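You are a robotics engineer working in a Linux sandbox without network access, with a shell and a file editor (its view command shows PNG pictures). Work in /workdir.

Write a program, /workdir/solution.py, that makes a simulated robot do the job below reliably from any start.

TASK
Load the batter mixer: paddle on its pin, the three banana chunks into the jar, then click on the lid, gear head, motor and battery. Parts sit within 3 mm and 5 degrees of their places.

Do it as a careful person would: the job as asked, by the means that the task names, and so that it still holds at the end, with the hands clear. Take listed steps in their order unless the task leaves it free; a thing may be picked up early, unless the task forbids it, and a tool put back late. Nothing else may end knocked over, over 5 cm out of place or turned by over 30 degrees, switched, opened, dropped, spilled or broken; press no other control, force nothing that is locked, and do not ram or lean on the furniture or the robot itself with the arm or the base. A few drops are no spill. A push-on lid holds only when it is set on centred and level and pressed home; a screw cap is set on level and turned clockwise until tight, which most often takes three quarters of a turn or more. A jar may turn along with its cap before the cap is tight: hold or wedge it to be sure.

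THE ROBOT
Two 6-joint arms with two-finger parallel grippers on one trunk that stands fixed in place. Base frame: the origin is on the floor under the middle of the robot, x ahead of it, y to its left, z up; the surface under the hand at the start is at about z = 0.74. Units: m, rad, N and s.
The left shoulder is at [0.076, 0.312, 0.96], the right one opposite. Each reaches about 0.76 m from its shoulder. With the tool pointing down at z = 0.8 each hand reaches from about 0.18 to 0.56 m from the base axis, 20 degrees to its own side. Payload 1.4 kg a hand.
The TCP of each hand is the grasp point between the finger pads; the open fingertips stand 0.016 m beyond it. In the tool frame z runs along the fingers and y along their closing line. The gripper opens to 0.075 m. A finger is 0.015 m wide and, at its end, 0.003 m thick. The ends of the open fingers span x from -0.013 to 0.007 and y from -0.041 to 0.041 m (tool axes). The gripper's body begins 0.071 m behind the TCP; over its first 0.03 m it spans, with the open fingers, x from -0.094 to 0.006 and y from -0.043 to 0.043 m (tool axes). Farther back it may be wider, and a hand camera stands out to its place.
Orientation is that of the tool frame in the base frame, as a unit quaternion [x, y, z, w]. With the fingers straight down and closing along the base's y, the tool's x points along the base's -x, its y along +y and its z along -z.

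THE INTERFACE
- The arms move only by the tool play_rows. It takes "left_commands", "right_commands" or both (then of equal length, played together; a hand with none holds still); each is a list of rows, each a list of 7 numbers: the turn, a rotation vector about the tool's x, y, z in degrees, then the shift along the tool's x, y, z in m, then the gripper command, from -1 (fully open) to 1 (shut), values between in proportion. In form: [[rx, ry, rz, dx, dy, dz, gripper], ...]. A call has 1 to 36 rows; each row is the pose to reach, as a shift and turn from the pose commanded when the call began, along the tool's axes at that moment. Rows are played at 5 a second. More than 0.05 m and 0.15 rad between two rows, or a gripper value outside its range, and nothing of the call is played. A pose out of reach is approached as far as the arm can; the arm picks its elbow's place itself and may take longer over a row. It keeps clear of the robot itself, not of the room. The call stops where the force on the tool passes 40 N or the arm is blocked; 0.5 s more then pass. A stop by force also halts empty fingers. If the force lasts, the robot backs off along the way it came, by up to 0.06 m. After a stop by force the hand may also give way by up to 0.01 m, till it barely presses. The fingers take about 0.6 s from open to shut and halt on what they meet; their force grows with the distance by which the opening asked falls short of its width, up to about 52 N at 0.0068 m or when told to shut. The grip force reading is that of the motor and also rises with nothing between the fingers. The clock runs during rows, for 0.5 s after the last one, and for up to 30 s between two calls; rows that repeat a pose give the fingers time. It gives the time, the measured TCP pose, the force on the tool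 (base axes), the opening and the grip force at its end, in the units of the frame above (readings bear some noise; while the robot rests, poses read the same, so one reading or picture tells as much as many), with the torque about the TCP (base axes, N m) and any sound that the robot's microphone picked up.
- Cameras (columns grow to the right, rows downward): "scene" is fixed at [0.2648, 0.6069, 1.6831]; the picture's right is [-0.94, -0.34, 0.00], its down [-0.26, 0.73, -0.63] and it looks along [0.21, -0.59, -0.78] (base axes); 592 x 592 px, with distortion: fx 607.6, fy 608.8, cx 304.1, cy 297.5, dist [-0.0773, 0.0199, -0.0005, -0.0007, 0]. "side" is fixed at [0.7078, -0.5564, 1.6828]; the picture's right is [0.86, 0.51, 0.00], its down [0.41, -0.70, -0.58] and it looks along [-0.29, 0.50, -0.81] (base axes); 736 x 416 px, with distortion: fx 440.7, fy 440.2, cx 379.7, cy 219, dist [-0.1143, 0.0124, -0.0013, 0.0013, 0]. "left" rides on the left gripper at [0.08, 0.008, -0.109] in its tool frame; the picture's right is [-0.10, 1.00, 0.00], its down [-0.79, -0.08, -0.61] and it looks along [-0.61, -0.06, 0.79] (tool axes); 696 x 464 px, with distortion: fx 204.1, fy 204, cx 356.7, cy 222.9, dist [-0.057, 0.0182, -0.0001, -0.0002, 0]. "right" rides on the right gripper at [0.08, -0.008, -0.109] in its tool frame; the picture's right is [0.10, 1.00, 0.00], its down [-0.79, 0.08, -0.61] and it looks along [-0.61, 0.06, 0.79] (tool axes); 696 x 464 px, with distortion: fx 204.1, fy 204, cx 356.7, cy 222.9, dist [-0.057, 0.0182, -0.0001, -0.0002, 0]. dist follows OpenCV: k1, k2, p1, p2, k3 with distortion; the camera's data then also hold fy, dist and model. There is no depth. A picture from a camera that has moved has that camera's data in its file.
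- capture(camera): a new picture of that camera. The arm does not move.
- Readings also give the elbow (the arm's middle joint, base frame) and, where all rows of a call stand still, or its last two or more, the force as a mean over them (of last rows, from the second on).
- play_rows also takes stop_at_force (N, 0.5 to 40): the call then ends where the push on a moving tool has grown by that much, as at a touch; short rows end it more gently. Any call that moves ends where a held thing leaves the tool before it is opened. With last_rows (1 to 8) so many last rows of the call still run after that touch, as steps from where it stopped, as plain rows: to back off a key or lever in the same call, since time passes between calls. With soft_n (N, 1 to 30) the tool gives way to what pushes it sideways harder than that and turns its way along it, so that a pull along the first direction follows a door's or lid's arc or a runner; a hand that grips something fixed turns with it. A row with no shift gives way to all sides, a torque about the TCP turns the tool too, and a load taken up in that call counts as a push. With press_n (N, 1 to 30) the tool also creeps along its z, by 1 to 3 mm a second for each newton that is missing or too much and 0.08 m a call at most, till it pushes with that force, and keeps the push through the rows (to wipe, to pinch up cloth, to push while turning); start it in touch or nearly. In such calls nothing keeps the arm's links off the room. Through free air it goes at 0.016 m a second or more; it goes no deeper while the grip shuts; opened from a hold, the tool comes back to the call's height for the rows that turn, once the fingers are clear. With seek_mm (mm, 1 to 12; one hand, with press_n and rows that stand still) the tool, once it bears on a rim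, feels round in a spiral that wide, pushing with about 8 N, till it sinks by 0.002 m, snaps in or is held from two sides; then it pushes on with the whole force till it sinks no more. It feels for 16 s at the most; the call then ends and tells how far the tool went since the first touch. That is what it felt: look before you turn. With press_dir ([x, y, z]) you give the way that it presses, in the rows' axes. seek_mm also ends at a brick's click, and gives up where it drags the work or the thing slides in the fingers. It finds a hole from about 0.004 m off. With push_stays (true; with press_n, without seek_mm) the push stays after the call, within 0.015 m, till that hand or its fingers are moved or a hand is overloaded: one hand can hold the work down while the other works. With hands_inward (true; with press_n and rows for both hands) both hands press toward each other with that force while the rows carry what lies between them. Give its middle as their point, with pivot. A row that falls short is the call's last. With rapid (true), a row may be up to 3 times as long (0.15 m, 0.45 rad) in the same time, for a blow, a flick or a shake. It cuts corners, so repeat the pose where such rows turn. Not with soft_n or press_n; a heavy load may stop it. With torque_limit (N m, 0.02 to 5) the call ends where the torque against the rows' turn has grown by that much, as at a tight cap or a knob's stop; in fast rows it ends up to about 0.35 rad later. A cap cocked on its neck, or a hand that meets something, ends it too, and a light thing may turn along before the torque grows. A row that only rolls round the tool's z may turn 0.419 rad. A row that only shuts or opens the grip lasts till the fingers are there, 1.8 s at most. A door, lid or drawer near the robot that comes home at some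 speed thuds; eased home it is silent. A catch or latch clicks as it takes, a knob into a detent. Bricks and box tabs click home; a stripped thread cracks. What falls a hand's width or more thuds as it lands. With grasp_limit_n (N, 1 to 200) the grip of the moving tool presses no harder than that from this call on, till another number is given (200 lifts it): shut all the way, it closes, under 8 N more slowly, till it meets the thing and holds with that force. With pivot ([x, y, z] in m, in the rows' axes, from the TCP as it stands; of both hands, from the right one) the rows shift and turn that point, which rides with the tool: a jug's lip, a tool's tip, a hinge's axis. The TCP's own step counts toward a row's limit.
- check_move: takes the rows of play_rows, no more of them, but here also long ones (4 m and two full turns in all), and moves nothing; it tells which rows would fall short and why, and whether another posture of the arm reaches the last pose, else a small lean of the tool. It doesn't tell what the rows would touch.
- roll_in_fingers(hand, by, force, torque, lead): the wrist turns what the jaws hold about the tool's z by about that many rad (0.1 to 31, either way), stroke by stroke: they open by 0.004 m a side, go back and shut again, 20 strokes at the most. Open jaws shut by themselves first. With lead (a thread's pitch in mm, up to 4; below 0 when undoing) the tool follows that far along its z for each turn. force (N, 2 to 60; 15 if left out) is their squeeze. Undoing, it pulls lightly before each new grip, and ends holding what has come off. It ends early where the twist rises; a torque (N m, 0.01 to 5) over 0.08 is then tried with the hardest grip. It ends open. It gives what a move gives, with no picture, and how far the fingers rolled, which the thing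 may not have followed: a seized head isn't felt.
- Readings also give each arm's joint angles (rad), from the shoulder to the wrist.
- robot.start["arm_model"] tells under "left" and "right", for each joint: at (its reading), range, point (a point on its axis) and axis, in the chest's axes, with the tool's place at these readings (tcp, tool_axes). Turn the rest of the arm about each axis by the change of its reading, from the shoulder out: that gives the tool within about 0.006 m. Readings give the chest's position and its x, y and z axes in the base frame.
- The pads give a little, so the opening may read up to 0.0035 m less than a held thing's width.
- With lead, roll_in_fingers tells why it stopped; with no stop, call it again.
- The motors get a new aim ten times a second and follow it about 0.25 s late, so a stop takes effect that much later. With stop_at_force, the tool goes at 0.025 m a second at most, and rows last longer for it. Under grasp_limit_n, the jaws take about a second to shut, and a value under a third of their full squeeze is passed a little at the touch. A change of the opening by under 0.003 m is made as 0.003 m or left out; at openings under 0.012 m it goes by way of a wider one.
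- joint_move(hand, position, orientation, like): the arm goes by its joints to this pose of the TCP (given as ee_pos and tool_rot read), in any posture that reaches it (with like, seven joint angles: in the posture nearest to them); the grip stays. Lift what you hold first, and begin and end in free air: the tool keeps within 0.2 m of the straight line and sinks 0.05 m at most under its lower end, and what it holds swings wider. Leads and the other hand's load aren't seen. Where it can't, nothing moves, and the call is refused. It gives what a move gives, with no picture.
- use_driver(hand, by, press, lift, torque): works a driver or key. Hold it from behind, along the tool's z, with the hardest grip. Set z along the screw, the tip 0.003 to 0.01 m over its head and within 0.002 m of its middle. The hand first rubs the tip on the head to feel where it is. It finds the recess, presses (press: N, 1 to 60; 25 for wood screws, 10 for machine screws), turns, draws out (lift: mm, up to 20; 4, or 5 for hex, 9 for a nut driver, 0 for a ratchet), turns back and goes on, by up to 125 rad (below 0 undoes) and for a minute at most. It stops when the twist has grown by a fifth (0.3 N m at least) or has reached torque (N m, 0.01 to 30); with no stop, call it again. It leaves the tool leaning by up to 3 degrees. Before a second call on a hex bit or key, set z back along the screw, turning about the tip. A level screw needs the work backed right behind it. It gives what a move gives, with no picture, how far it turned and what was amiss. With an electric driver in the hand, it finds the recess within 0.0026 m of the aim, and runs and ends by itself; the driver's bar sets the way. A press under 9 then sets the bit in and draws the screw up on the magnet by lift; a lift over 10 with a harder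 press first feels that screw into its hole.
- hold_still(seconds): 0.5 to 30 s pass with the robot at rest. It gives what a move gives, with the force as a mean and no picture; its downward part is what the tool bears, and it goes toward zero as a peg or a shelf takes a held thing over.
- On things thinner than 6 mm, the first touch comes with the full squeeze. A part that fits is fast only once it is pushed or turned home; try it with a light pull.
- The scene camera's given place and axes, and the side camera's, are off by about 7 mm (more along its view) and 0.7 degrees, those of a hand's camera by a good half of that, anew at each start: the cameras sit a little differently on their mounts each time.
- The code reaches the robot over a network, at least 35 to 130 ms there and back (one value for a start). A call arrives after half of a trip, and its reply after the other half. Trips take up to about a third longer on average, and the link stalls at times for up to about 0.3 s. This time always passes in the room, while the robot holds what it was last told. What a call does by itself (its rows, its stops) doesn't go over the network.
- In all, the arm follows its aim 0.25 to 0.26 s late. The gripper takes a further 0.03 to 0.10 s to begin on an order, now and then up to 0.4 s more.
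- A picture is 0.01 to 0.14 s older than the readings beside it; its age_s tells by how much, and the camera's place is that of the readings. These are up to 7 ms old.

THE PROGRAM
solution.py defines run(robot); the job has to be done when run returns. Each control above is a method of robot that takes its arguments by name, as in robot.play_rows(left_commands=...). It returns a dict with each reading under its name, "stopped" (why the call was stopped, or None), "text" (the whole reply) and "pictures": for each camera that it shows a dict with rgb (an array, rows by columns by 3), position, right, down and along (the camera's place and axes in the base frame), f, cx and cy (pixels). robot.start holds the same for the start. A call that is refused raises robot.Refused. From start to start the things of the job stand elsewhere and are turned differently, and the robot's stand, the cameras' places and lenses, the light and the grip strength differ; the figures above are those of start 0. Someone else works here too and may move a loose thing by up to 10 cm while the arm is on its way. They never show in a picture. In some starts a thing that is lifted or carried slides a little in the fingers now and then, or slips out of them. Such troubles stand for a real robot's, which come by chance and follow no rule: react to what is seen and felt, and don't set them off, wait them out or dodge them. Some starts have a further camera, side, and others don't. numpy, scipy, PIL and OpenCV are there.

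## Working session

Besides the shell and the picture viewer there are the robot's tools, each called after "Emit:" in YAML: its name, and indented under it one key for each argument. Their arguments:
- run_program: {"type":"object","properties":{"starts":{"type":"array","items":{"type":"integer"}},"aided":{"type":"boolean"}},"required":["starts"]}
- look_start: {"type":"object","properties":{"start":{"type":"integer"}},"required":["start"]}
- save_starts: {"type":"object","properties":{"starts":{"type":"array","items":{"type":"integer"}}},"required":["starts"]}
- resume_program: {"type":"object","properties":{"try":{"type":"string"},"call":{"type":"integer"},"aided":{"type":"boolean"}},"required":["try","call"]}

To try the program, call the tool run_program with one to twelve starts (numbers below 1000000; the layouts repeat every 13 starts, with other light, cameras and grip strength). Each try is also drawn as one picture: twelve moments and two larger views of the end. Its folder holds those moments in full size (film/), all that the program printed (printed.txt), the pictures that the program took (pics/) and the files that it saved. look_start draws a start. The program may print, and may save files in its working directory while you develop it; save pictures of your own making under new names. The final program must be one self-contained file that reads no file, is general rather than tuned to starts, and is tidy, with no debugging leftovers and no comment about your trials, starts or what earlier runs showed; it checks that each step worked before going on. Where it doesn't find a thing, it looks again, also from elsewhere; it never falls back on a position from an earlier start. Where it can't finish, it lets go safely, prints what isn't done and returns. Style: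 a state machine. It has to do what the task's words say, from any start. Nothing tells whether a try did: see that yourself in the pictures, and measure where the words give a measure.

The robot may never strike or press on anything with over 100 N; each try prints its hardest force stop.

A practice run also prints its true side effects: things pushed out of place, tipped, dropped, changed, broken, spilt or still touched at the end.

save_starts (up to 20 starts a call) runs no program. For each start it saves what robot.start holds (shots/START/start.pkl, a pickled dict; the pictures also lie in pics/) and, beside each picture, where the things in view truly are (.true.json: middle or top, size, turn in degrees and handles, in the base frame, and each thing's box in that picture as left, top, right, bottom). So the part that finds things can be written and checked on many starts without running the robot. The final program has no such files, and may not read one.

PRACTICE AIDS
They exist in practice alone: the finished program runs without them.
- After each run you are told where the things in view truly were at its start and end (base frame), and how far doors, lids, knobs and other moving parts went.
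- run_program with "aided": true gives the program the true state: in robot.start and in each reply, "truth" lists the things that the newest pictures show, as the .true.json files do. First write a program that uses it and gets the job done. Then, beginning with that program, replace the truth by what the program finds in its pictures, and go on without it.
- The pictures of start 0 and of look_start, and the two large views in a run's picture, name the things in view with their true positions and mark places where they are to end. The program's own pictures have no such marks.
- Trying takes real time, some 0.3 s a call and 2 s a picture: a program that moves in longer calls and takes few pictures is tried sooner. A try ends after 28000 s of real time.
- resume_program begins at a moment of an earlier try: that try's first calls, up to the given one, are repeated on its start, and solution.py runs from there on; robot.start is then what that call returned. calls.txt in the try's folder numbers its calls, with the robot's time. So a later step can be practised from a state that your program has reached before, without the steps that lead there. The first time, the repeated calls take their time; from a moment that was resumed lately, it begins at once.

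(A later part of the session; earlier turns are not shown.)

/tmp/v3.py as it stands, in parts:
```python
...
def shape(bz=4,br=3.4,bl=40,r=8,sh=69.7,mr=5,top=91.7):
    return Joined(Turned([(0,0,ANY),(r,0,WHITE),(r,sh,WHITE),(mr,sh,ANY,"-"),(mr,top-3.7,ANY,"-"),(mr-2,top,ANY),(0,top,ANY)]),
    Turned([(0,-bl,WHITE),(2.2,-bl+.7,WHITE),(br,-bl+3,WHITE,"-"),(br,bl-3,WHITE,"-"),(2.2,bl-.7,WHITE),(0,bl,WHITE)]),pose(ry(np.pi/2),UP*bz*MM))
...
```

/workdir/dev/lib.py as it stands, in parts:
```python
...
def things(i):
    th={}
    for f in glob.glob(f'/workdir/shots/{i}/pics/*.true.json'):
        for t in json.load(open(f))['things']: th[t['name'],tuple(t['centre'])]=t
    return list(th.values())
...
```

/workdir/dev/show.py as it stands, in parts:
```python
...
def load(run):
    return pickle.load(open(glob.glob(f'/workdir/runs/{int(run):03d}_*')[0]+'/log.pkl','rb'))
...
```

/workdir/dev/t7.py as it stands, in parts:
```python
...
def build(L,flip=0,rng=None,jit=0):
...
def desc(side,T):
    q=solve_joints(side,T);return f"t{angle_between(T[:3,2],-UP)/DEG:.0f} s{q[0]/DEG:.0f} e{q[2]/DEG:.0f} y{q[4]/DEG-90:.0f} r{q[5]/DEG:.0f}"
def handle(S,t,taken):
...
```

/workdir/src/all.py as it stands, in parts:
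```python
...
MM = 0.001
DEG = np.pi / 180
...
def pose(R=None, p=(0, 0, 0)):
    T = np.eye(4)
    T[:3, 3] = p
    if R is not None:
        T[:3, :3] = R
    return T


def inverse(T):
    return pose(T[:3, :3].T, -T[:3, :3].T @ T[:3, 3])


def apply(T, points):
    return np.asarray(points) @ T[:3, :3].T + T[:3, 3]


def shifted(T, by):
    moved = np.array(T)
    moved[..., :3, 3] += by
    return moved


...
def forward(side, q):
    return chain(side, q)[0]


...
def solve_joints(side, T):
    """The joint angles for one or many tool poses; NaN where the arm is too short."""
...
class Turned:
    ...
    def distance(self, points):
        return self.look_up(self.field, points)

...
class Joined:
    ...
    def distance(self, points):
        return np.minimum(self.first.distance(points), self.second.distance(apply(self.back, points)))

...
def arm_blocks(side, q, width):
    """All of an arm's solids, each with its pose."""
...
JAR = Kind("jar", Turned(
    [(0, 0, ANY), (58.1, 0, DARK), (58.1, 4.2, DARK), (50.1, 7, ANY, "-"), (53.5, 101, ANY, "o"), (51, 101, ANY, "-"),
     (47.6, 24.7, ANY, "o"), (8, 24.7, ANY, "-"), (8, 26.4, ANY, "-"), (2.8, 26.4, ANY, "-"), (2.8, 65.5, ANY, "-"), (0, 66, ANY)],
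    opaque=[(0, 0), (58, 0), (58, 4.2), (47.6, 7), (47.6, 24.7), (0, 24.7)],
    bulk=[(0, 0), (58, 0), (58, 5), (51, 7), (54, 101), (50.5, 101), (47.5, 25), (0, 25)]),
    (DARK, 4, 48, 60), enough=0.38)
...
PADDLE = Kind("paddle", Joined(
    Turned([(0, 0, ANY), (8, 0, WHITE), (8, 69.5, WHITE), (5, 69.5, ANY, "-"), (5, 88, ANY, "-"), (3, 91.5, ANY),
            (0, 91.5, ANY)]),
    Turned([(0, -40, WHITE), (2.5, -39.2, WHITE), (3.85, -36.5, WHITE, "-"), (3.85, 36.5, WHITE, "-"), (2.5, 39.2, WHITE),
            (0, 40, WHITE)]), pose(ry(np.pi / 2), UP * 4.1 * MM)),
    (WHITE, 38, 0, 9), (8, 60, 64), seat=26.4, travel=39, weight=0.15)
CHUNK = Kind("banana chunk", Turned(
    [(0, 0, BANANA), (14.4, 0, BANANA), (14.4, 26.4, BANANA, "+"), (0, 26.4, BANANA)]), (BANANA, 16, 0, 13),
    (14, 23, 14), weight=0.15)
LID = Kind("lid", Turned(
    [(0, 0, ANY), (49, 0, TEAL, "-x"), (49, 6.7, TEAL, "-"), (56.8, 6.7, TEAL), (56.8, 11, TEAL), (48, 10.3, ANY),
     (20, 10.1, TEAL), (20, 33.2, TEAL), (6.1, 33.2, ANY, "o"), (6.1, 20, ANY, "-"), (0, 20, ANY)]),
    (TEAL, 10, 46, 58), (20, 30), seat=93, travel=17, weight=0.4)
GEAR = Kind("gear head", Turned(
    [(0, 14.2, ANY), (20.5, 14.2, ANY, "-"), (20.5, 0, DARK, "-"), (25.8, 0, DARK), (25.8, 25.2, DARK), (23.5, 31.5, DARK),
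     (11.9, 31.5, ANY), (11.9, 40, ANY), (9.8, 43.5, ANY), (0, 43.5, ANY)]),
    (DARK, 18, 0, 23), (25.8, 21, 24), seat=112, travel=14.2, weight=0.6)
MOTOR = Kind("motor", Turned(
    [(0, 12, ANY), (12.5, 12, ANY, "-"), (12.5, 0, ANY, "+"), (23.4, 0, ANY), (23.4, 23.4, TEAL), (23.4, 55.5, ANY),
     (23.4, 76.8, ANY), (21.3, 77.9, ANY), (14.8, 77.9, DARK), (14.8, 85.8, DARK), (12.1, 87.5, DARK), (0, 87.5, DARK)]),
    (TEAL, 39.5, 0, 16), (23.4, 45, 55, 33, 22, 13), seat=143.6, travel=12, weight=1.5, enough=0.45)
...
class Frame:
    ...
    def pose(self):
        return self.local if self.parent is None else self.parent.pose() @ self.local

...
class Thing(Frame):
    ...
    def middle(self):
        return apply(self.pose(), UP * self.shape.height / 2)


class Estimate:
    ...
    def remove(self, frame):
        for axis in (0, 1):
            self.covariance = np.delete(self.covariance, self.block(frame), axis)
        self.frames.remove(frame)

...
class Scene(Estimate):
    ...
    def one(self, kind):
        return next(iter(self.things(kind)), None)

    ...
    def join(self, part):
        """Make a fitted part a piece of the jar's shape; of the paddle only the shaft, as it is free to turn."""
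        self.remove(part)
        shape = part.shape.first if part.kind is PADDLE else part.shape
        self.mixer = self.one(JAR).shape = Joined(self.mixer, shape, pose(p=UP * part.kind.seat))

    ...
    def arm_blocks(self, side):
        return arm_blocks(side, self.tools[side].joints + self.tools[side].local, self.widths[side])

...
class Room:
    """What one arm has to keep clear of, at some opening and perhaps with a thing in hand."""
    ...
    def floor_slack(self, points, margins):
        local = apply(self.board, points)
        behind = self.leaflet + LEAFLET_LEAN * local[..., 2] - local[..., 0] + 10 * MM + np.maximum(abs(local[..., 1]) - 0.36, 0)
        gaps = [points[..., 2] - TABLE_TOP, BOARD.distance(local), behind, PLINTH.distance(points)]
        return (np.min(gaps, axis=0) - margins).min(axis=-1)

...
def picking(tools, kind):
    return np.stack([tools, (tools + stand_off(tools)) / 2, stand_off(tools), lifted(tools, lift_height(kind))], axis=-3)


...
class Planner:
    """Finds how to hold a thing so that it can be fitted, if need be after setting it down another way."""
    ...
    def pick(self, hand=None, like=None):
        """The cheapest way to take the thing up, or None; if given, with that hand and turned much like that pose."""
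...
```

```bash
cd /workdir/dev; cat lays.py; OMP_NUM_THREADS=1 python3 - <<'E'
import pickle,numpy as np
LY=pickle.load(open('lays.pkl','rb'))
for L in range(13):
    print(L,' '.join(f"{t['name'].split()[0][:5] if 'banana' not in t['name'] else t['name'][7:10]}({t['centre'][0]*100:.0f},{t['centre'][1]*100:.0f})" for t in LY[L] if 'chunk' not in t['name']))
E
```

```text
from lib import *
import glob
HEAD={0:9,1:142,2:127,3:-85,4:46,5:145,6:9,7:130,8:57,9:27,10:-164,11:0,12:-44}
def gather():
    out={}
    for L in range(13):
        th={}
        src=[t for i in STARTS if i%13==L for t in things(i)]
        for f in glob.glob('/workdir/runs/010_*/sv.pkl'):
            if int(f.split('start')[1].split('/')[0])%13==L: src+=[t for e in pickle.load(open(f,'rb')) for t in e[4]]
        for t in src:
            if not any(o['name']==t['name'] and np.linalg.norm(np.array(o['centre'])-t['centre'])<(.02 if 'chunk' in t['name'] else 9) for o in th.values()): th[len(th)]=t
        out[L]=list(th.values())
    return out
if __name__=='__main__':
    o=gather();pickle.dump(o,open('lays.pkl','wb'))
    for L in o: print(L,[(t['name'].split()[-1][:4],*np.round(t['centre'][:2],2).tolist())+((t['tilt'],t['yaw']) if t['tilt'] else ()) for t in o[L] if t['name'] not in('banana chunk','banana saucer')],sum('chunk' in t['name'] for t in o[L]))
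0 mixer(56,4) mixin(53,21) splas(51,-28) gear(50,-39) motor(68,-10) batte(50,-12) mixer(56,1) sau(54,33)
1 mixer(54,1) mixin(49,19) splas(46,-30) gear(49,-43) motor(59,-18) batte(59,-37) sau(51,31) mixer(52,-1) mixer(77,3)
2 mixer(57,-10) mixin(49,17) splas(59,-31) gear(45,-27) motor(57,10) batte(57,-44) sau(51,29) mixer(53,-3) mixer(78,2)
3 mixer(50,12) mixin(49,30) splas(47,-19) gear(59,-15) motor(53,-7) batte(58,-34) sau(50,42) mixer(52,10) mixer(78,9)
4 mixer(57,-1) mixin(49,20) splas(45,-17) gear(44,-39) motor(62,-18) batte(61,-37) mixer(52,0) sau(50,33) mixer(78,4)
5 mixer(52,3) mixin(49,20) splas(53,-28) gear(44,-45) motor(61,-12) batte(57,-39) sau(50,32) mixer(52,0) mixer(78,1)
6 mixer(53,6) mixin(54,25) splas(57,-19) gear(50,-35) motor(66,4) batte(57,-35) sau(56,38) mixer(57,5)
7 mixer(55,6) mixin(48,26) splas(48,-22) gear(49,-35) motor(59,-8) batte(61,-17) sau(49,38) mixer(52,6) mixer(78,8)
8 mixer(50,-14) mixin(49,10) splas(46,-38) gear(44,-55) motor(62,-10) batte(64,-39) sau(50,22) mixer(52,-10) mixer(78,-7)
9 mixer(51,-4) mixin(48,15) splas(45,-34) gear(61,-42) motor(50,-16) batte(56,-31) sau(50,27) mixer(51,-5) mixer(77,4)
10 mixer(56,6) mixin(53,20) splas(51,-30) gear(65,-36) motor(53,-16) batte(53,-47) sau(55,32) mixer(55,-0)
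11 mixer(58,-12) mixin(48,12) splas(47,-28) gear(58,-39) motor(57,-26) batte(47,-40) mixer(52,-8) sau(49,24)
12 mixer(54,9) mixin(48,25) splas(43,-26) gear(57,-22) motor(60,-12) batte(54,-36) mixer(51,5) sau(50,38) mixer(77,10)
```

```bash
cd /workdir/dev; cat lib.py | head -40; cat > t10.py <<'E'
from t7 import *
def job(L):
    out=[]
    for upto in (1,2,3):
        S=build(L%13,0,np.random.default_rng(L) if L>=26 else None)
        for t in S.things(CHUNK): S.remove(t)
        for k in (PADDLE,LID,GEAR)[:upto]: S.join(S.one(k))
        t=S.one(MOTOR);out.append(f'L{L%13} u{upto}'+handle(S,t,[]))
    return out
if __name__=='__main__':
    with Pool(2) as p:
        for o in p.imap(job,eval(sys.argv[1])): print('\n'.join(o))
E
time OMP_NUM_THREADS=1 python3 t10.py "[6,8,0,12,32,45,34,47]" | cut -c1-250
```

```text
import sys,os,glob,pickle,json,time
import numpy as np
def source(upto=99): return ''.join(open(f).read() for f in sorted(glob.glob('/workdir/src/p[0-9]*.py')) if int(os.path.basename(f)[1])<=upto)
exec(compile(source(),'/workdir/src/all.py','exec'))
open('/workdir/src/all.py','w').write(source())
from show import sheet,load,caps
np.set_printoptions(precision=2,suppress=True,linewidth=170)
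NAMES={'mixer jar':JAR,'mixing paddle':PADDLE,'banana chunk':CHUNK,'splash lid':LID,'gear head':GEAR,'motor unit':MOTOR,'battery pack':BATTERY,'banana saucer':SAUCER}
def true_pose(t):
    R=rz(t['yaw']*DEG)@ry(t['tilt']*DEG);p=np.array(t['centre'])-R[:,2]*t['size'][2]/2
    if t['tilt']==0: p[2]=t['foot_top_z'][0]
    return pose(R,p)
def things(i):
    th={}
    for f in glob.glob(f'/workdir/shots/{i}/pics/*.true.json'):
        for t in json.load(open(f))['things']: th[t['name'],tuple(t['centre'])]=t
    return list(th.values())
def start(i): return pickle.load(open(f'/workdir/shots/{i}/start.pkl','rb'))
STARTS=sorted(map(int,os.listdir('/workdir/shots')))
def overlay(rgb,traces,sc=2,box=None):
    x0=y0=0
    if box is not None:
        x0,y0=max(0,int(box[0])),max(0,int(box[1]));rgb=rgb[y0:int(box[3]),x0:int(box[2])]
    im=cv2.resize(np.ascontiguousarray(rgb),None,fx=sc,fy=sc,interpolation=cv2.INTER_CUBIC)
    for t in traces:
        for u in t.pixels: cv2.circle(im,tuple(np.round(((u-[x0,y0]+.5)*sc-.5)*16).astype(int).tolist()),int(8+sc*2),(255,0,0),-1,cv2.LINE_AA,4)
    return im
def layout(L):
    th={}
    for i in STARTS:
        if i%13==L:
            for t in things(i): th.setdefault((t['name'],tuple(np.round(np.array(t['centre'][:2])/.03)) if 'chunk' in t['name'] else 0),(i,t))
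    return th
L6 u1 | right c15.8 sk-19 th138 h47 [t57 s25 e35 y-15 r14] sl-4 R1 -> STAGE[t49 s56 e98 y12 r26] R3 at[38 15 76]h30 | left c0.2 sk-0 th65 h45 [t25 s13 e81 y-17 r40] sl5 R1 -> [t65 s29 e114 y6 r3] R3 V d0.22 a85 R1
L6 u2 | right c17.3 sk-19 th138 h47 [t57 s25 e35 y-15 r14] sl-4 R1 -> STAGE[t49 s56 e98 y12 r26] R3 at[38 15 76]h30 | left c0.2 sk-0 th65 h45 [t25 s13 e81 y-17 r40] sl5 R1 -> [t65 s29 e114 y6 r3] R3 V d0.22 a85 R1
L6 u3 | right c17.3 sk-19 th138 h47 [t57 s25 e35 y-15 r14] sl-4 R1 -> STAGE[t49 s56 e98 y12 r26] R3 at[38 15 76]h30 | left c0.2 sk-0 th65 h45 [t25 s13 e81 y-17 r40] sl5 R1 -> [t65 s29 e114 y6 r3] R3 V d0.22 a85 R1
L8 u1 | right c5.3 sk9 th133 h42 [t44 s11 e42 y-35 r-16] sl1 R1 -> STAGE[t43 s62 e87 y1 r2] R3 at[33 20 76]h60 | left c0.3 sk0 th60 h45 [t30 s-1 e114 y-25 r55] sl5 R1 -> [t60 s46 e78 y3 r2] R3 V d0.22 a85 R1
L8 u2 | right c6.0 sk9 th133 h42 [t44 s11 e42 y-35 r-16] sl-1 R1 -> STAGE[t43 s62 e87 y1 r2] RNone at[33 20 76]h60 | left c0.3 sk0 th60 h45 [t30 s-1 e114 y-25 r55] sl5 R1 -> [t60 s46 e78 y3 r2] R3 V d0.22 a85 R1
L8 u3 | right c6.0 sk9 th133 h42 [t44 s11 e42 y-35 r-16] sl-1 R3 -> STAGE[t43 s62 e87 y1 r2] RNone at[33 20 76]h60 | left c0.3 sk0 th60 h45 [t30 s-1 e114 y-25 r55] sl5 R1 -> [t60 s46 e78 y3 r2] R3 V d0.22 a85 R1
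L0 u1 | right c4.3 sk0 th130 h42 [t41 s17 e39 y-1 r14] sl2 R1 -> STAGE[t40 s58 e71 y-1 r-1] R3 at[37 21 76]h60 | left c0.3 sk-0 th60 h45 [t30 s-2 e101 y-25 r54] sl5 R1 -> [t60 s27 e96 y-5 r-3] R3 V d0.22 a85 R1
L0 u2 | right c4.3 sk0 th130 h42 [t41 s17 e39 y-1 r14] sl2 R1 -> STAGE[t40 s58 e71 y-1 r-1] R3 at[37 21 76]h60 | left c0.3 sk-0 th60 h45 [t30 s-2 e101 y-25 r54] sl5 R1 -> [t60 s27 e96 y-5 r-3] R3 V d0.22 a85 R1
L0 u3 | right c4.3 sk0 th130 h42 [t41 s17 e39 y-1 r14] sl2 R1 -> STAGE[t40 s58 e71 y-1 r-1] R3 at[37 21 76]h60 | left c0.3 sk-0 th60 h45 [t30 s-2 e101 y-25 r54] sl5 R1 -> [t60 s27 e96 y-5 r-3] R3 V d0.22 a85 R1
L12 u1 | right c3.7 sk0 th95 h44 [t21 s12 e54 y-6 r59] sl1 R1 -> STAGE[t11 s26 e120 y-10 r-3] R1 at[ 32 -14  76]h30 | right c0.1 sk-0 th65 h45 [t25 s31 e83 y-0 r1] sl5 R1 -> [t65 s38 e85 y-6 r-3] R3 V d0.22 a87 R1
L12 u2 | right c3.7 sk0 th95 h44 [t21 s12 e54 y-6 r59] sl1 R1 -> STAGE[t11 s20 e133 y9 r-11] R1 at[ 32 -24  76]h30 | right c0.1 sk-0 th60 h45 [t30 s18 e93 y6 r-10] sl5 R1 -> [t60 s38 e78 y-5 r-3] R3 V d0.22 a87 R1
L12 u3 | right c3.7 sk0 th95 h44 [t21 s12 e54 y-6 r59] sl1 R1 -> STAGE[t11 s20 e133 y9 r-11] R1 at[ 32 -24  76]h30 | right c0.1 sk-0 th60 h45 [t30 s18 e93 y6 r-10] sl5 R1 -> [t60 s38 e78 y-5 r-3] R3 V d0.22 a87 R1
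L6 u1 | right c21.9 sk-17 th135 h37 [t60 s23 e37 y-21 r22] sl-7 R1 -> STAGE[t46 s56 e94 y10 r26] R3 at[39 16 76]h30 | left c0.2 sk-0 th65 h45 [t25 s11 e78 y-16 r39] sl5 R1 -> [t65 s28 e113 y5 r3] R3 V d0.22 a85 R1
L6 u2 | right c24.6 sk-17 th135 h37 [t60 s23 e37 y-21 r22] sl-7 R1 -> STAGE[t46 s56 e94 y10 r26] R3 at[39 16 76]h30 | left c0.2 sk-0 th65 h45 [t25 s11 e78 y-16 r39] sl5 R1 -> [t65 s28 e113 y5 r3] R3 V d0.22 a85 R1
L6 u3 | right c24.6 sk-17 th135 h37 [t60 s23 e37 y-21 r22] sl-7 R1 -> STAGE[t46 s56 e94 y10 r26] R3 at[39 16 76]h30 | left c0.2 sk-0 th65 h45 [t25 s11 e78 y-16 r39] sl5 R1 -> [t65 s28 e113 y5 r3] R3 V d0.22 a85 R1
L6 u1 | right c13.0 sk-19 th133 h37 [t53 s25 e33 y-16 r13] sl-4 R1 -> STAGE[t44 s56 e97 y10 r26] R3 at[38 15 76]h30 | left c0.2 sk0 th65 h45 [t25 s13 e82 y-17 r40] sl5 R1 -> [t65 s26 e115 y-5 r-3] R3 V d0.22 a95 R1
L6 u2 | right c17.1 sk-25 th135 h47 [t57 s24 e31 y-21 r9] sl-4 R1 -> STAGE[t46 s55 e97 y10 r26] R3 at[38 15 76]h30 | left c0.2 sk0 th65 h45 [t25 s13 e82 y-17 r40] sl5 R1 -> [t65 s26 e115 y-5 r-3] R3 V d0.22 a95 R1
L6 u3 | right c17.1 sk-25 th135 h47 [t57 s24 e31 y-21 r9] sl-4 R1 -> STAGE[t46 s55 e97 y10 r26] R3 at[38 15 76]h30 | left c0.2 sk0 th65 h45 [t25 s13 e82 y-17 r40] sl5 R1 -> [t65 s26 e115 y-5 r-3] R3 V d0.22 a95 R1
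L8 u1 | right c5.1 sk10 th127 h39 [t36 s13 e43 y-25 r-22] sl1 R3 -> STAGE[t37 s28 e142 y-19 r-26] R3 at[ 34 -11  76]h60 | right c0.2 sk-0 th70 h45 [t20 s40 e78 y7 r-19] sl4 R3 -> [t70 s20 e134 y1 r1] R3 V d0.22 a92 R1
L8 u2 | right c7.0 sk10 th127 h39 [t36 s13 e43 y-25 r-22] sl-1 R3 -> STAGE[t37 s28 e142 y-19 r-26] R3 at[ 34 -11  76]h60 | right c0.2 sk-0 th70 h45 [t20 s40 e78 y7 r-19] sl4 R3 -> [t70 s20 e134 y1 r1] R3 V d0.22 a92 R1
L8 u3 | right c7.0 sk10 th127 h39 [t36 s13 e43 y-25 r-22] sl-1 R3 -> STAGE[t37 s28 e142 y-19 r-26] R3 at[ 34 -11  76]h60 | right c0.2 sk-0 th70 h45 [t20 s40 e78 y7 r-19] sl4 R3 -> [t70 s20 e134 y1 r1] R3 V d0.22 a92 R1
L8 u1 | right c4.2 sk-0 th125 h55 [t35 s17 e45 y-20 r-31] sl1 R3 -> STAGE[t35 s63 e75 y2 r2] R3 at[32 19 76]h60 | left c0.3 sk0 th60 h45 [t30 s1 e118 y-26 r57] sl5 R1 -> [t60 s47 e80 y4 r2] R3 V d0.22 a85 R1
L8 u2 | right c4.7 sk-0 th130 h55 [t41 s14 e39 y-31 r-28] sl0 R1 -> STAGE[t40 s63 e83 y2 r2] RNone at[32 19 76]h60 | left c0.3 sk0 th60 h45 [t30 s1 e118 y-26 r57] sl5 R1 -> [t60 s47 e80 y4 r2] R3 V d0.22 a85 R1
L8 u3 | right c4.7 sk-0 th130 h55 [t41 s14 e39 y-31 r-28] sl0 R3 -> STAGE[t40 s63 e83 y2 r2] RNone at[32 19 76]h60 | left c0.3 sk0 th60 h45 [t30 s1 e118 y-26 r57] sl5 R1 -> [t60 s47 e80 y4 r2] R3 V d0.22 a85 R1
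real	1m25.017s
user	2m45.340s
sys	0m0.980s
```

```bash
cd /workdir/dev; cat > t11.py <<'E'
from t7 import *
def parts(S,side,q,op,t):
    R=Room(S,side,op,close=[t]);T,blocks=forward(side,q),arm_blocks(side,q,op);out={}
    names='f1 f1b f2 f2b palm cuff cam wrist fore upper'.split()
    for nm,(b,pl) in zip(names,blocks):
        p=apply(pl,b.points);out[nm+'/floor']=R.floor_slack(p,0)
        for th in S.things():
            out[nm+'/'+th.kind.name]=min(th.shape.distance(apply(inverse(th.pose()),p)).min(),b.distance(apply(inverse(pl),apply(th.pose(),th.shape.skin))).min())
    return ' '.join(f'{k}:{v*1000:.0f}' for k,v in sorted(out.items(),key=lambda e:e[1])[:6])
if __name__=='__main__':
  for L in eval(sys.argv[1]):
    S=build(L%13,0,np.random.default_rng(L) if L>=26 else None)
    for t in S.things(CHUNK): S.remove(t)
    for k in (PADDLE,LID,GEAR): S.join(S.one(k))
    t=S.one(MOTOR);pk=Planner(S,t).pick();T=t.pose()@pk.grasp
    print(L,t.middle(),S.one(JAR).middle(),S.board[:3,3],pk.cost,desc(pk.side,T))
    for W in picking(T,MOTOR): print('   ',parts(S,pk.side,solve_joints(pk.side,W),pk.opening,t))
E
OMP_NUM_THREADS=1 python3 t11.py "[6,32,8,0,12]"; ls ../runs/030_start6
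```

```text
6 [0.66 0.04 0.78] [0.53 0.06 0.83] [0.57 0.05 0.75] 17.31323406242121 t57 s25 e35 y-15 r14
    f2/floor:2 cam/floor:3 f2/motor:6 f1b/motor:8 f1/motor:8 palm/jar:9
    f1b/jar:1 palm/jar:7 f1/motor:12 f2/motor:13 f1b/motor:16 cuff/jar:22
    f1b/jar:9 f1/jar:13 palm/jar:16 f1/motor:21 f2/motor:24 f2b/motor:34
    f2/motor:6 f1b/jar:14 palm/jar:16 f2b/motor:17 cam/jar:19 f1/motor:24
32 [0.67 0.05 0.78] [0.53 0.06 0.83] [0.58 0.06 0.75] 24.55255128075701 t60 s23 e37 y-21 r22
    f2/floor:-5 cam/floor:-0 f2b/floor:6 f2/motor:6 f1b/jar:7 f1/motor:8
    f1b/jar:2 palm/jar:11 f2/motor:11 f1/motor:15 f1b/motor:17 f2/floor:20
    f1/jar:10 f1b/jar:10 f2/motor:21 palm/jar:23 f1/motor:23 f2b/motor:40
    f2/motor:1 f2b/motor:14 cam/jar:15 f1b/jar:17 palm/jar:18 f1/jar:27
8 [ 0.62 -0.1   0.78] [ 0.5  -0.14  0.83] [ 0.52 -0.1   0.75] 5.963127979411955 t44 s11 e42 y-35 r-16
    f2/floor:3 f2b/floor:8 palm/jar:8 f1b/jar:9 cam/jar:10 f1/motor:10
    f1b/jar:8 f2/motor:9 palm/jar:11 f2b/motor:17 f1/motor:19 cam/jar:20
    f1b/jar:15 f1/jar:15 f2/motor:22 palm/jar:24 cam/jar:28 f1/motor:30
    f2/motor:8 cam/jar:9 f2b/motor:15 f2b/floor:20 f1b/jar:22 palm/floor:23
0 [ 0.68 -0.1   0.78] [0.56 0.04 0.83] [0.56 0.01 0.75] 4.322476410881041 t41 s17 e39 y-1 r14
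    f2/floor:5 cam/battery:11 f1/motor:14 f2/motor:14 f2b/motor:14 f1b/motor:14
    f2/motor:14 f1/motor:16 f2b/motor:19 f1b/motor:23 f1b/jar:35 f2/floor:35
    f2/motor:23 f1/motor:27 f2b/motor:42 f1b/motor:42 f1b/jar:43 f1/jar:48
    f2/motor:11 f1/motor:20 f2b/motor:21 f1b/motor:25 f1b/jar:35 f2/floor:38
12 [ 0.6  -0.12  0.78] [0.54 0.09 0.83] [0.51 0.05 0.75] 3.6944680696998664 t21 s12 e54 y-6 r59
    f2/floor:3 f1/motor:14 f2/motor:14 f1b/motor:15 f2b/motor:16 f1b/floor:19
    f2/motor:16 f1/motor:22 f2b/motor:34 f1b/motor:35 f2/floor:40 f1b/floor:40
    f2/motor:42 f1/motor:44 f1b/motor:60 f2/jar:60 f2b/motor:60 palm/motor:60
    f2/motor:11 f1/motor:26 f2b/motor:29 f1b/floor:31 palm/floor:34 f1b/motor:35
calls.pkl
calls.txt
film
film.png
log.txt
pics
pics.pkl
printed.txt
solution.py
state101_carry.pkl
state110_choose.pkl
state125_carry.pkl
state12_choose.pkl
state138_choose.pkl
state155_carry.pkl
state163_choose.pkl
state186_carry.pkl
state278_insert.pkl
state28_carry.pkl
state295_choose.pkl
state309_carry.pkl
state351_insert.pkl
state367_choose.pkl
state367_recover.pkl
state370_choose.pkl
state370_recover.pkl
state373_choose.pkl
state373_recover.pkl
state376_choose.pkl
state376_recover.pkl
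state379_choose.pkl
state379_recover.pkl
state382_choose.pkl
state382_recover.pkl
state385_choose.pkl
state385_recover.pkl
state388_choose.pkl
state388_recover.pkl
state391_choose.pkl
state55_insert.pkl
state71_choose.pkl
state81_recover.pkl
state85_choose.pkl
```

Emit:
look_start:
  start: 6

```text
time: 0.0
left_ee_pos: [0.2512, 0.4745, 0.9854]
left_tool_rot: [-0.004, 1.0, 0.002, -0.007]
left_force: [0.4, 0.1, 0.7]
left_moment: [0.05, 0.04, 0.01]
left_grip_width: 0.0749
left_grip_force: 0.1
left_joint angles: [-0.634, 0.087, 0.0, 1.714, 1.349, 1.581, -0.623]
left_elbow: [0.095, 0.325, 1.223]
right_ee_pos: [0.3047, -0.1327, 0.9899]
right_tool_rot: [-0.005, 1.0, 0.004, -0.002]
right_force: [0.8, 0.0, 0.1]
right_moment: [0.0, 0.0, 0.01]
right_grip_width: 0.0749
right_grip_force: 0.0
right_joint angles: [0.522, 0.236, 0.0, 1.524, 1.382, 1.562, 0.511]
right_elbow: [0.1312, -0.2589, 1.217]
chest position: [-0.0, 0.0001, 0.9598]
chest axes: [[1.0, 0.0, 0.0], [0.0, 1.0, 0.0], [0.0, 0.0, 1.0]]
pictures: runs/032_start6/pics/000_scene.png, runs/032_start6/pics/000_right.png, runs/032_start6/pics/000_left.png, runs/032_start6/pics/000_side.png
```

View /workdir/runs/032_start6/pics/000_scene.png

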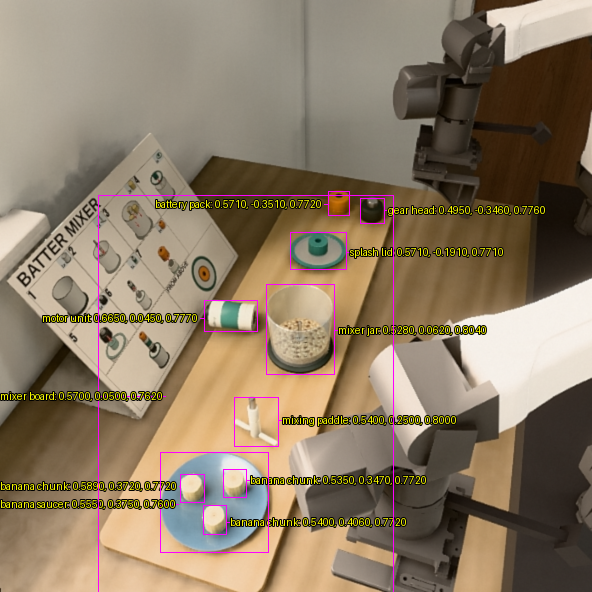

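View /workdir/runs/030_start6/film.png

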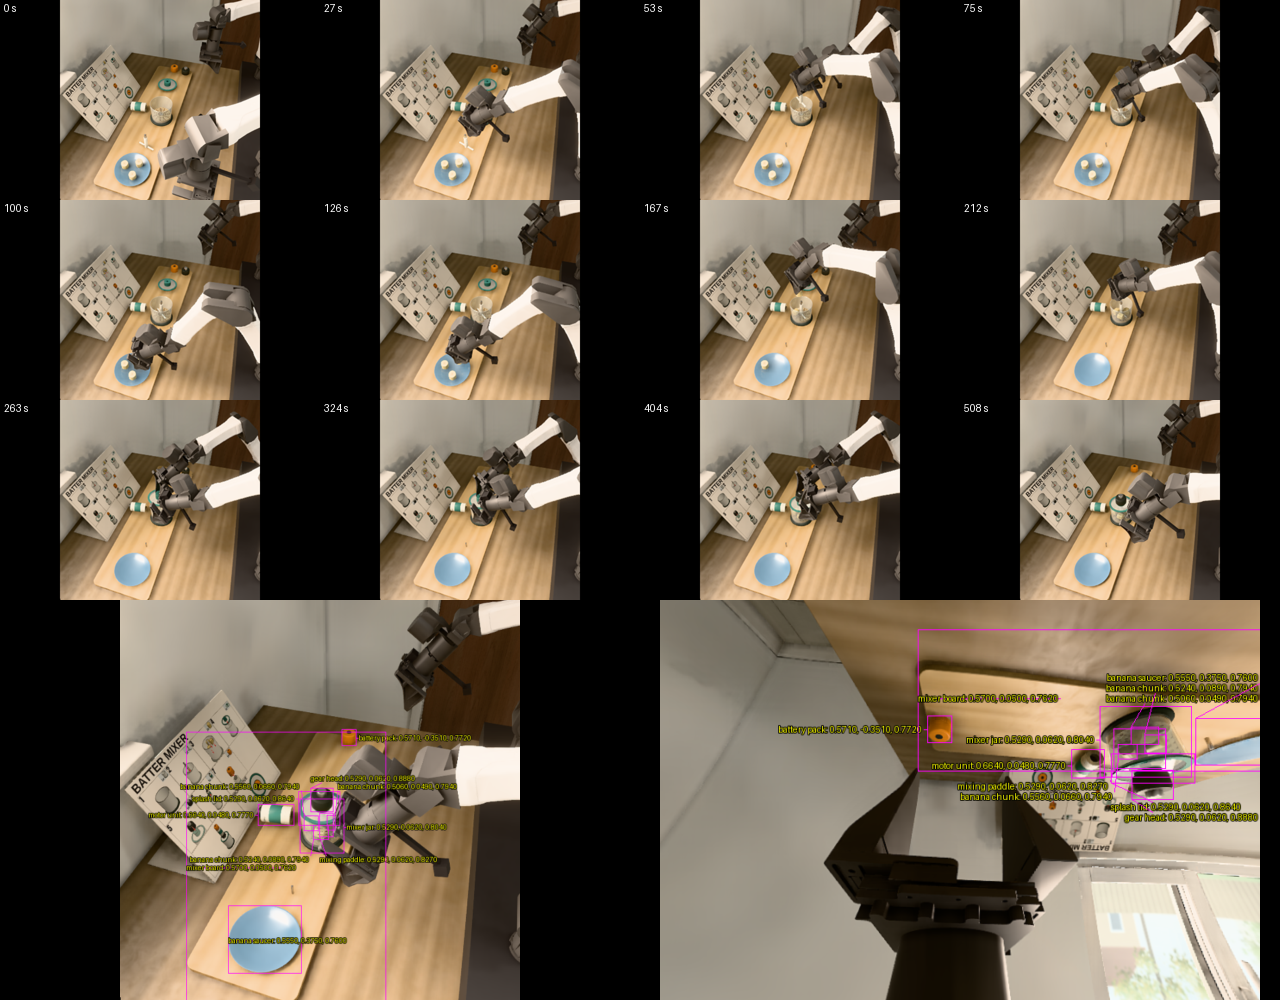

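```bash
cd /workdir/dev; cat > t12.py <<'E'
from t11 import *
def job(a):
    L,d=a
    S=build(L%13,0,np.random.default_rng(L) if L>=26 else None)
    for t in S.things(CHUNK): S.remove(t)
    for k in (PADDLE,LID,GEAR): S.join(S.one(k))
    S.one(JAR).local=shifted(S.one(JAR).local,np.array([*d,0])*MM)
    t=S.one(MOTOR);pk=Planner(S,t).pick()
    if not pk: return f'{L} {d} none'
    T=t.pose()@pk.grasp;G=pk.grasp
    return f'{L} {d} {pk.side} c{pk.cost:.1f} sk{np.arcsin(G[2,1])/DEG:.0f} th{np.arctan2(-G[2,0],-G[2,2])/DEG:.0f} h{G[2,3]*1000:.0f} {desc(pk.side,T)} '+parts(S,pk.side,solve_joints(pk.side,T),pk.opening,t)
if __name__=='__main__':
    with Pool(2) as p:
        for o in p.imap(job,[(L,d) for L in (6,32,8) for d in ((0,0),(0,25),(0,42),(-30,30),(-42,0),(-30,-30),(0,-42),(0,100),(0,-100))]): print(o)
E
OMP_NUM_THREADS=1 python3 t12.py
```

```text
6 (0, 0) right c17.3 sk-19 th138 h47 t57 s25 e35 y-15 r14 f2/floor:2 cam/floor:3 f2/motor:6 f1b/motor:8 f1/motor:8 palm/jar:9
6 (0, 25) right c10.4 sk-9 th137 h37 t53 s27 e38 y-6 r20 f2/floor:1 f2/motor:10 palm/jar:11 f1b/jar:11 f1/motor:11 f1b/motor:11
6 (0, 42) right c6.6 sk-27 th135 h25 t51 s27 e35 y-13 r2 f2/motor:3 f1/motor:6 f1b/motor:6 f2/floor:7 f1b/jar:11 f2b/motor:13
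6 (-30, 30) right c5.1 sk-0 th140 h29 t51 s31 e38 y11 r22 f2/floor:4 wrist/jar:12 f1/motor:14 f2/motor:14 f1b/motor:14 f2b/motor:14
6 (-42, 0) right c5.4 sk-10 th138 h29 t51 s30 e40 y2 r14 f2/floor:4 f1/motor:10 f1b/motor:10 f2/motor:10 f2b/motor:14 cam/jar:15
6 (-30, -30) left c5.8 sk27 th130 h55 t46 s20 e37 y-5 r9 f1/floor:2 f2b/motor:4 f2/motor:5 f1/motor:7 f1b/motor:10 f2/floor:13
6 (0, -42) left c7.4 sk27 th130 h55 t46 s20 e37 y-5 r9 f1/floor:2 f2b/motor:4 f2/motor:5 f1/motor:7 palm/jar:9 f1b/motor:10
6 (0, 100) left c4.4 sk-0 th140 h45 t50 s28 e38 y27 r26 f1/floor:7 f2/floor:7 palm/motor:12 f1/motor:14 f1b/motor:14 f2/motor:14
6 (0, -100) left c4.8 sk10 th133 h41 t46 s24 e49 y9 r23 f1/floor:4 f1/motor:10 f2/motor:12 f2b/motor:12 f1b/motor:14 palm/jar:15
32 (0, 0) right c24.6 sk-17 th135 h37 t60 s23 e37 y-21 r22 f2/floor:-5 cam/floor:-0 f2b/floor:6 f2/motor:6 f1b/jar:7 f1/motor:8
32 (0, 25) right c15.8 sk-19 th138 h37 t57 s26 e38 y-14 r15 f2/floor:1 cam/floor:3 f2/motor:6 f1b/motor:7 f1b/jar:7 f1/motor:8
32 (0, 42) right c6.9 sk-27 th140 h37 t56 s26 e33 y-14 r3 f2/motor:3 f1b/motor:5 f1/motor:5 cam/floor:7 f2/floor:7 f2b/motor:13
32 (-30, 30) right c6.0 sk-10 th143 h37 t56 s30 e41 y3 r14 cam/floor:7 f2/floor:7 f2/motor:10 f1/motor:10 f1b/motor:10 f2b/motor:15
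32 (-42, 0) right c5.7 sk-10 th138 h25 t51 s30 e36 y2 r14 f2/floor:7 f2/motor:10 f1/motor:10 f1b/motor:10 cam/jar:13 palm/jar:13
32 (-30, -30) left c5.8 sk27 th135 h55 t51 s20 e49 y-5 r9 f1/floor:3 f2b/motor:3 f2/motor:4 f1/motor:7 f1b/motor:11 palm/motor:12
32 (0, -42) left c8.1 sk27 th130 h51 t46 s20 e36 y-6 r9 f1/floor:4 f2/motor:5 f2b/motor:5 f1/motor:5 palm/jar:6 f1b/motor:12
32 (0, 100) left c4.5 sk-0 th140 h45 t50 s27 e34 y27 r25 f1/floor:7 f2/floor:7 palm/motor:12 f1/motor:14 f1b/motor:14 f2/motor:14
32 (0, -100) left c4.9 sk10 th133 h41 t46 s23 e46 y9 r23 f1/floor:4 f1/motor:10 f2/motor:12 f2b/motor:12 f1b/motor:14 palm/jar:15
8 (0, 0) right c6.0 sk9 th133 h42 t44 s11 e42 y-35 r-16 f2/floor:3 f2b/floor:8 palm/jar:8 f1b/jar:9 cam/jar:10 f1/motor:10
8 (0, 25) right c7.0 sk19 th137 h49 t44 s12 e53 y-29 r-5 f2/floor:6 f1/motor:6 palm/jar:8 f2b/motor:8 f2/motor:9 cam/jar:9
8 (0, 42) right c5.4 sk19 th137 h52 t44 s13 e52 y-29 r-5 f2/floor:5 f2b/motor:7 f1/motor:7 f2/motor:8 palm/jar:9 f2b/floor:9
8 (-30, 30) right c3.8 sk-0 th125 h45 t35 s16 e47 y-21 r-32 f1/floor:6 f2/floor:12 f1/motor:14 f2/motor:14 f1b/motor:14 f2b/motor:14
8 (-42, 0) right c3.8 sk-0 th125 h45 t35 s16 e47 y-21 r-32 f1/floor:6 f2/floor:12 f1/motor:14 f2/motor:14 f1b/motor:14 f2b/motor:14
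8 (-30, -30) right c3.8 sk-0 th125 h45 t35 s16 e47 y-21 r-32 f1/floor:6 f2/floor:12 f1/motor:14 f2/motor:14 f1b/motor:14 f2b/motor:14
8 (0, -42) right c4.7 sk-10 th130 h55 t40 s15 e43 y-29 r-41 f2/floor:6 f1/floor:6 f1b/motor:10 f2/motor:11 f1/motor:11 palm/jar:13
8 (0, 100) right c3.7 sk-0 th125 h45 t35 s16 e47 y-21 r-32 f1/floor:6 f2/floor:12 f1/motor:14 f2/motor:14 f1b/motor:14 f2b/motor:14
8 (0, -100) right c5.3 sk-25 th115 h42 t25 s23 e48 y-3 r-60 f1/floor:2 f2/motor:5 f1/motor:8 f1b/motor:9 cam/jar:12 f2b/motor:14
```

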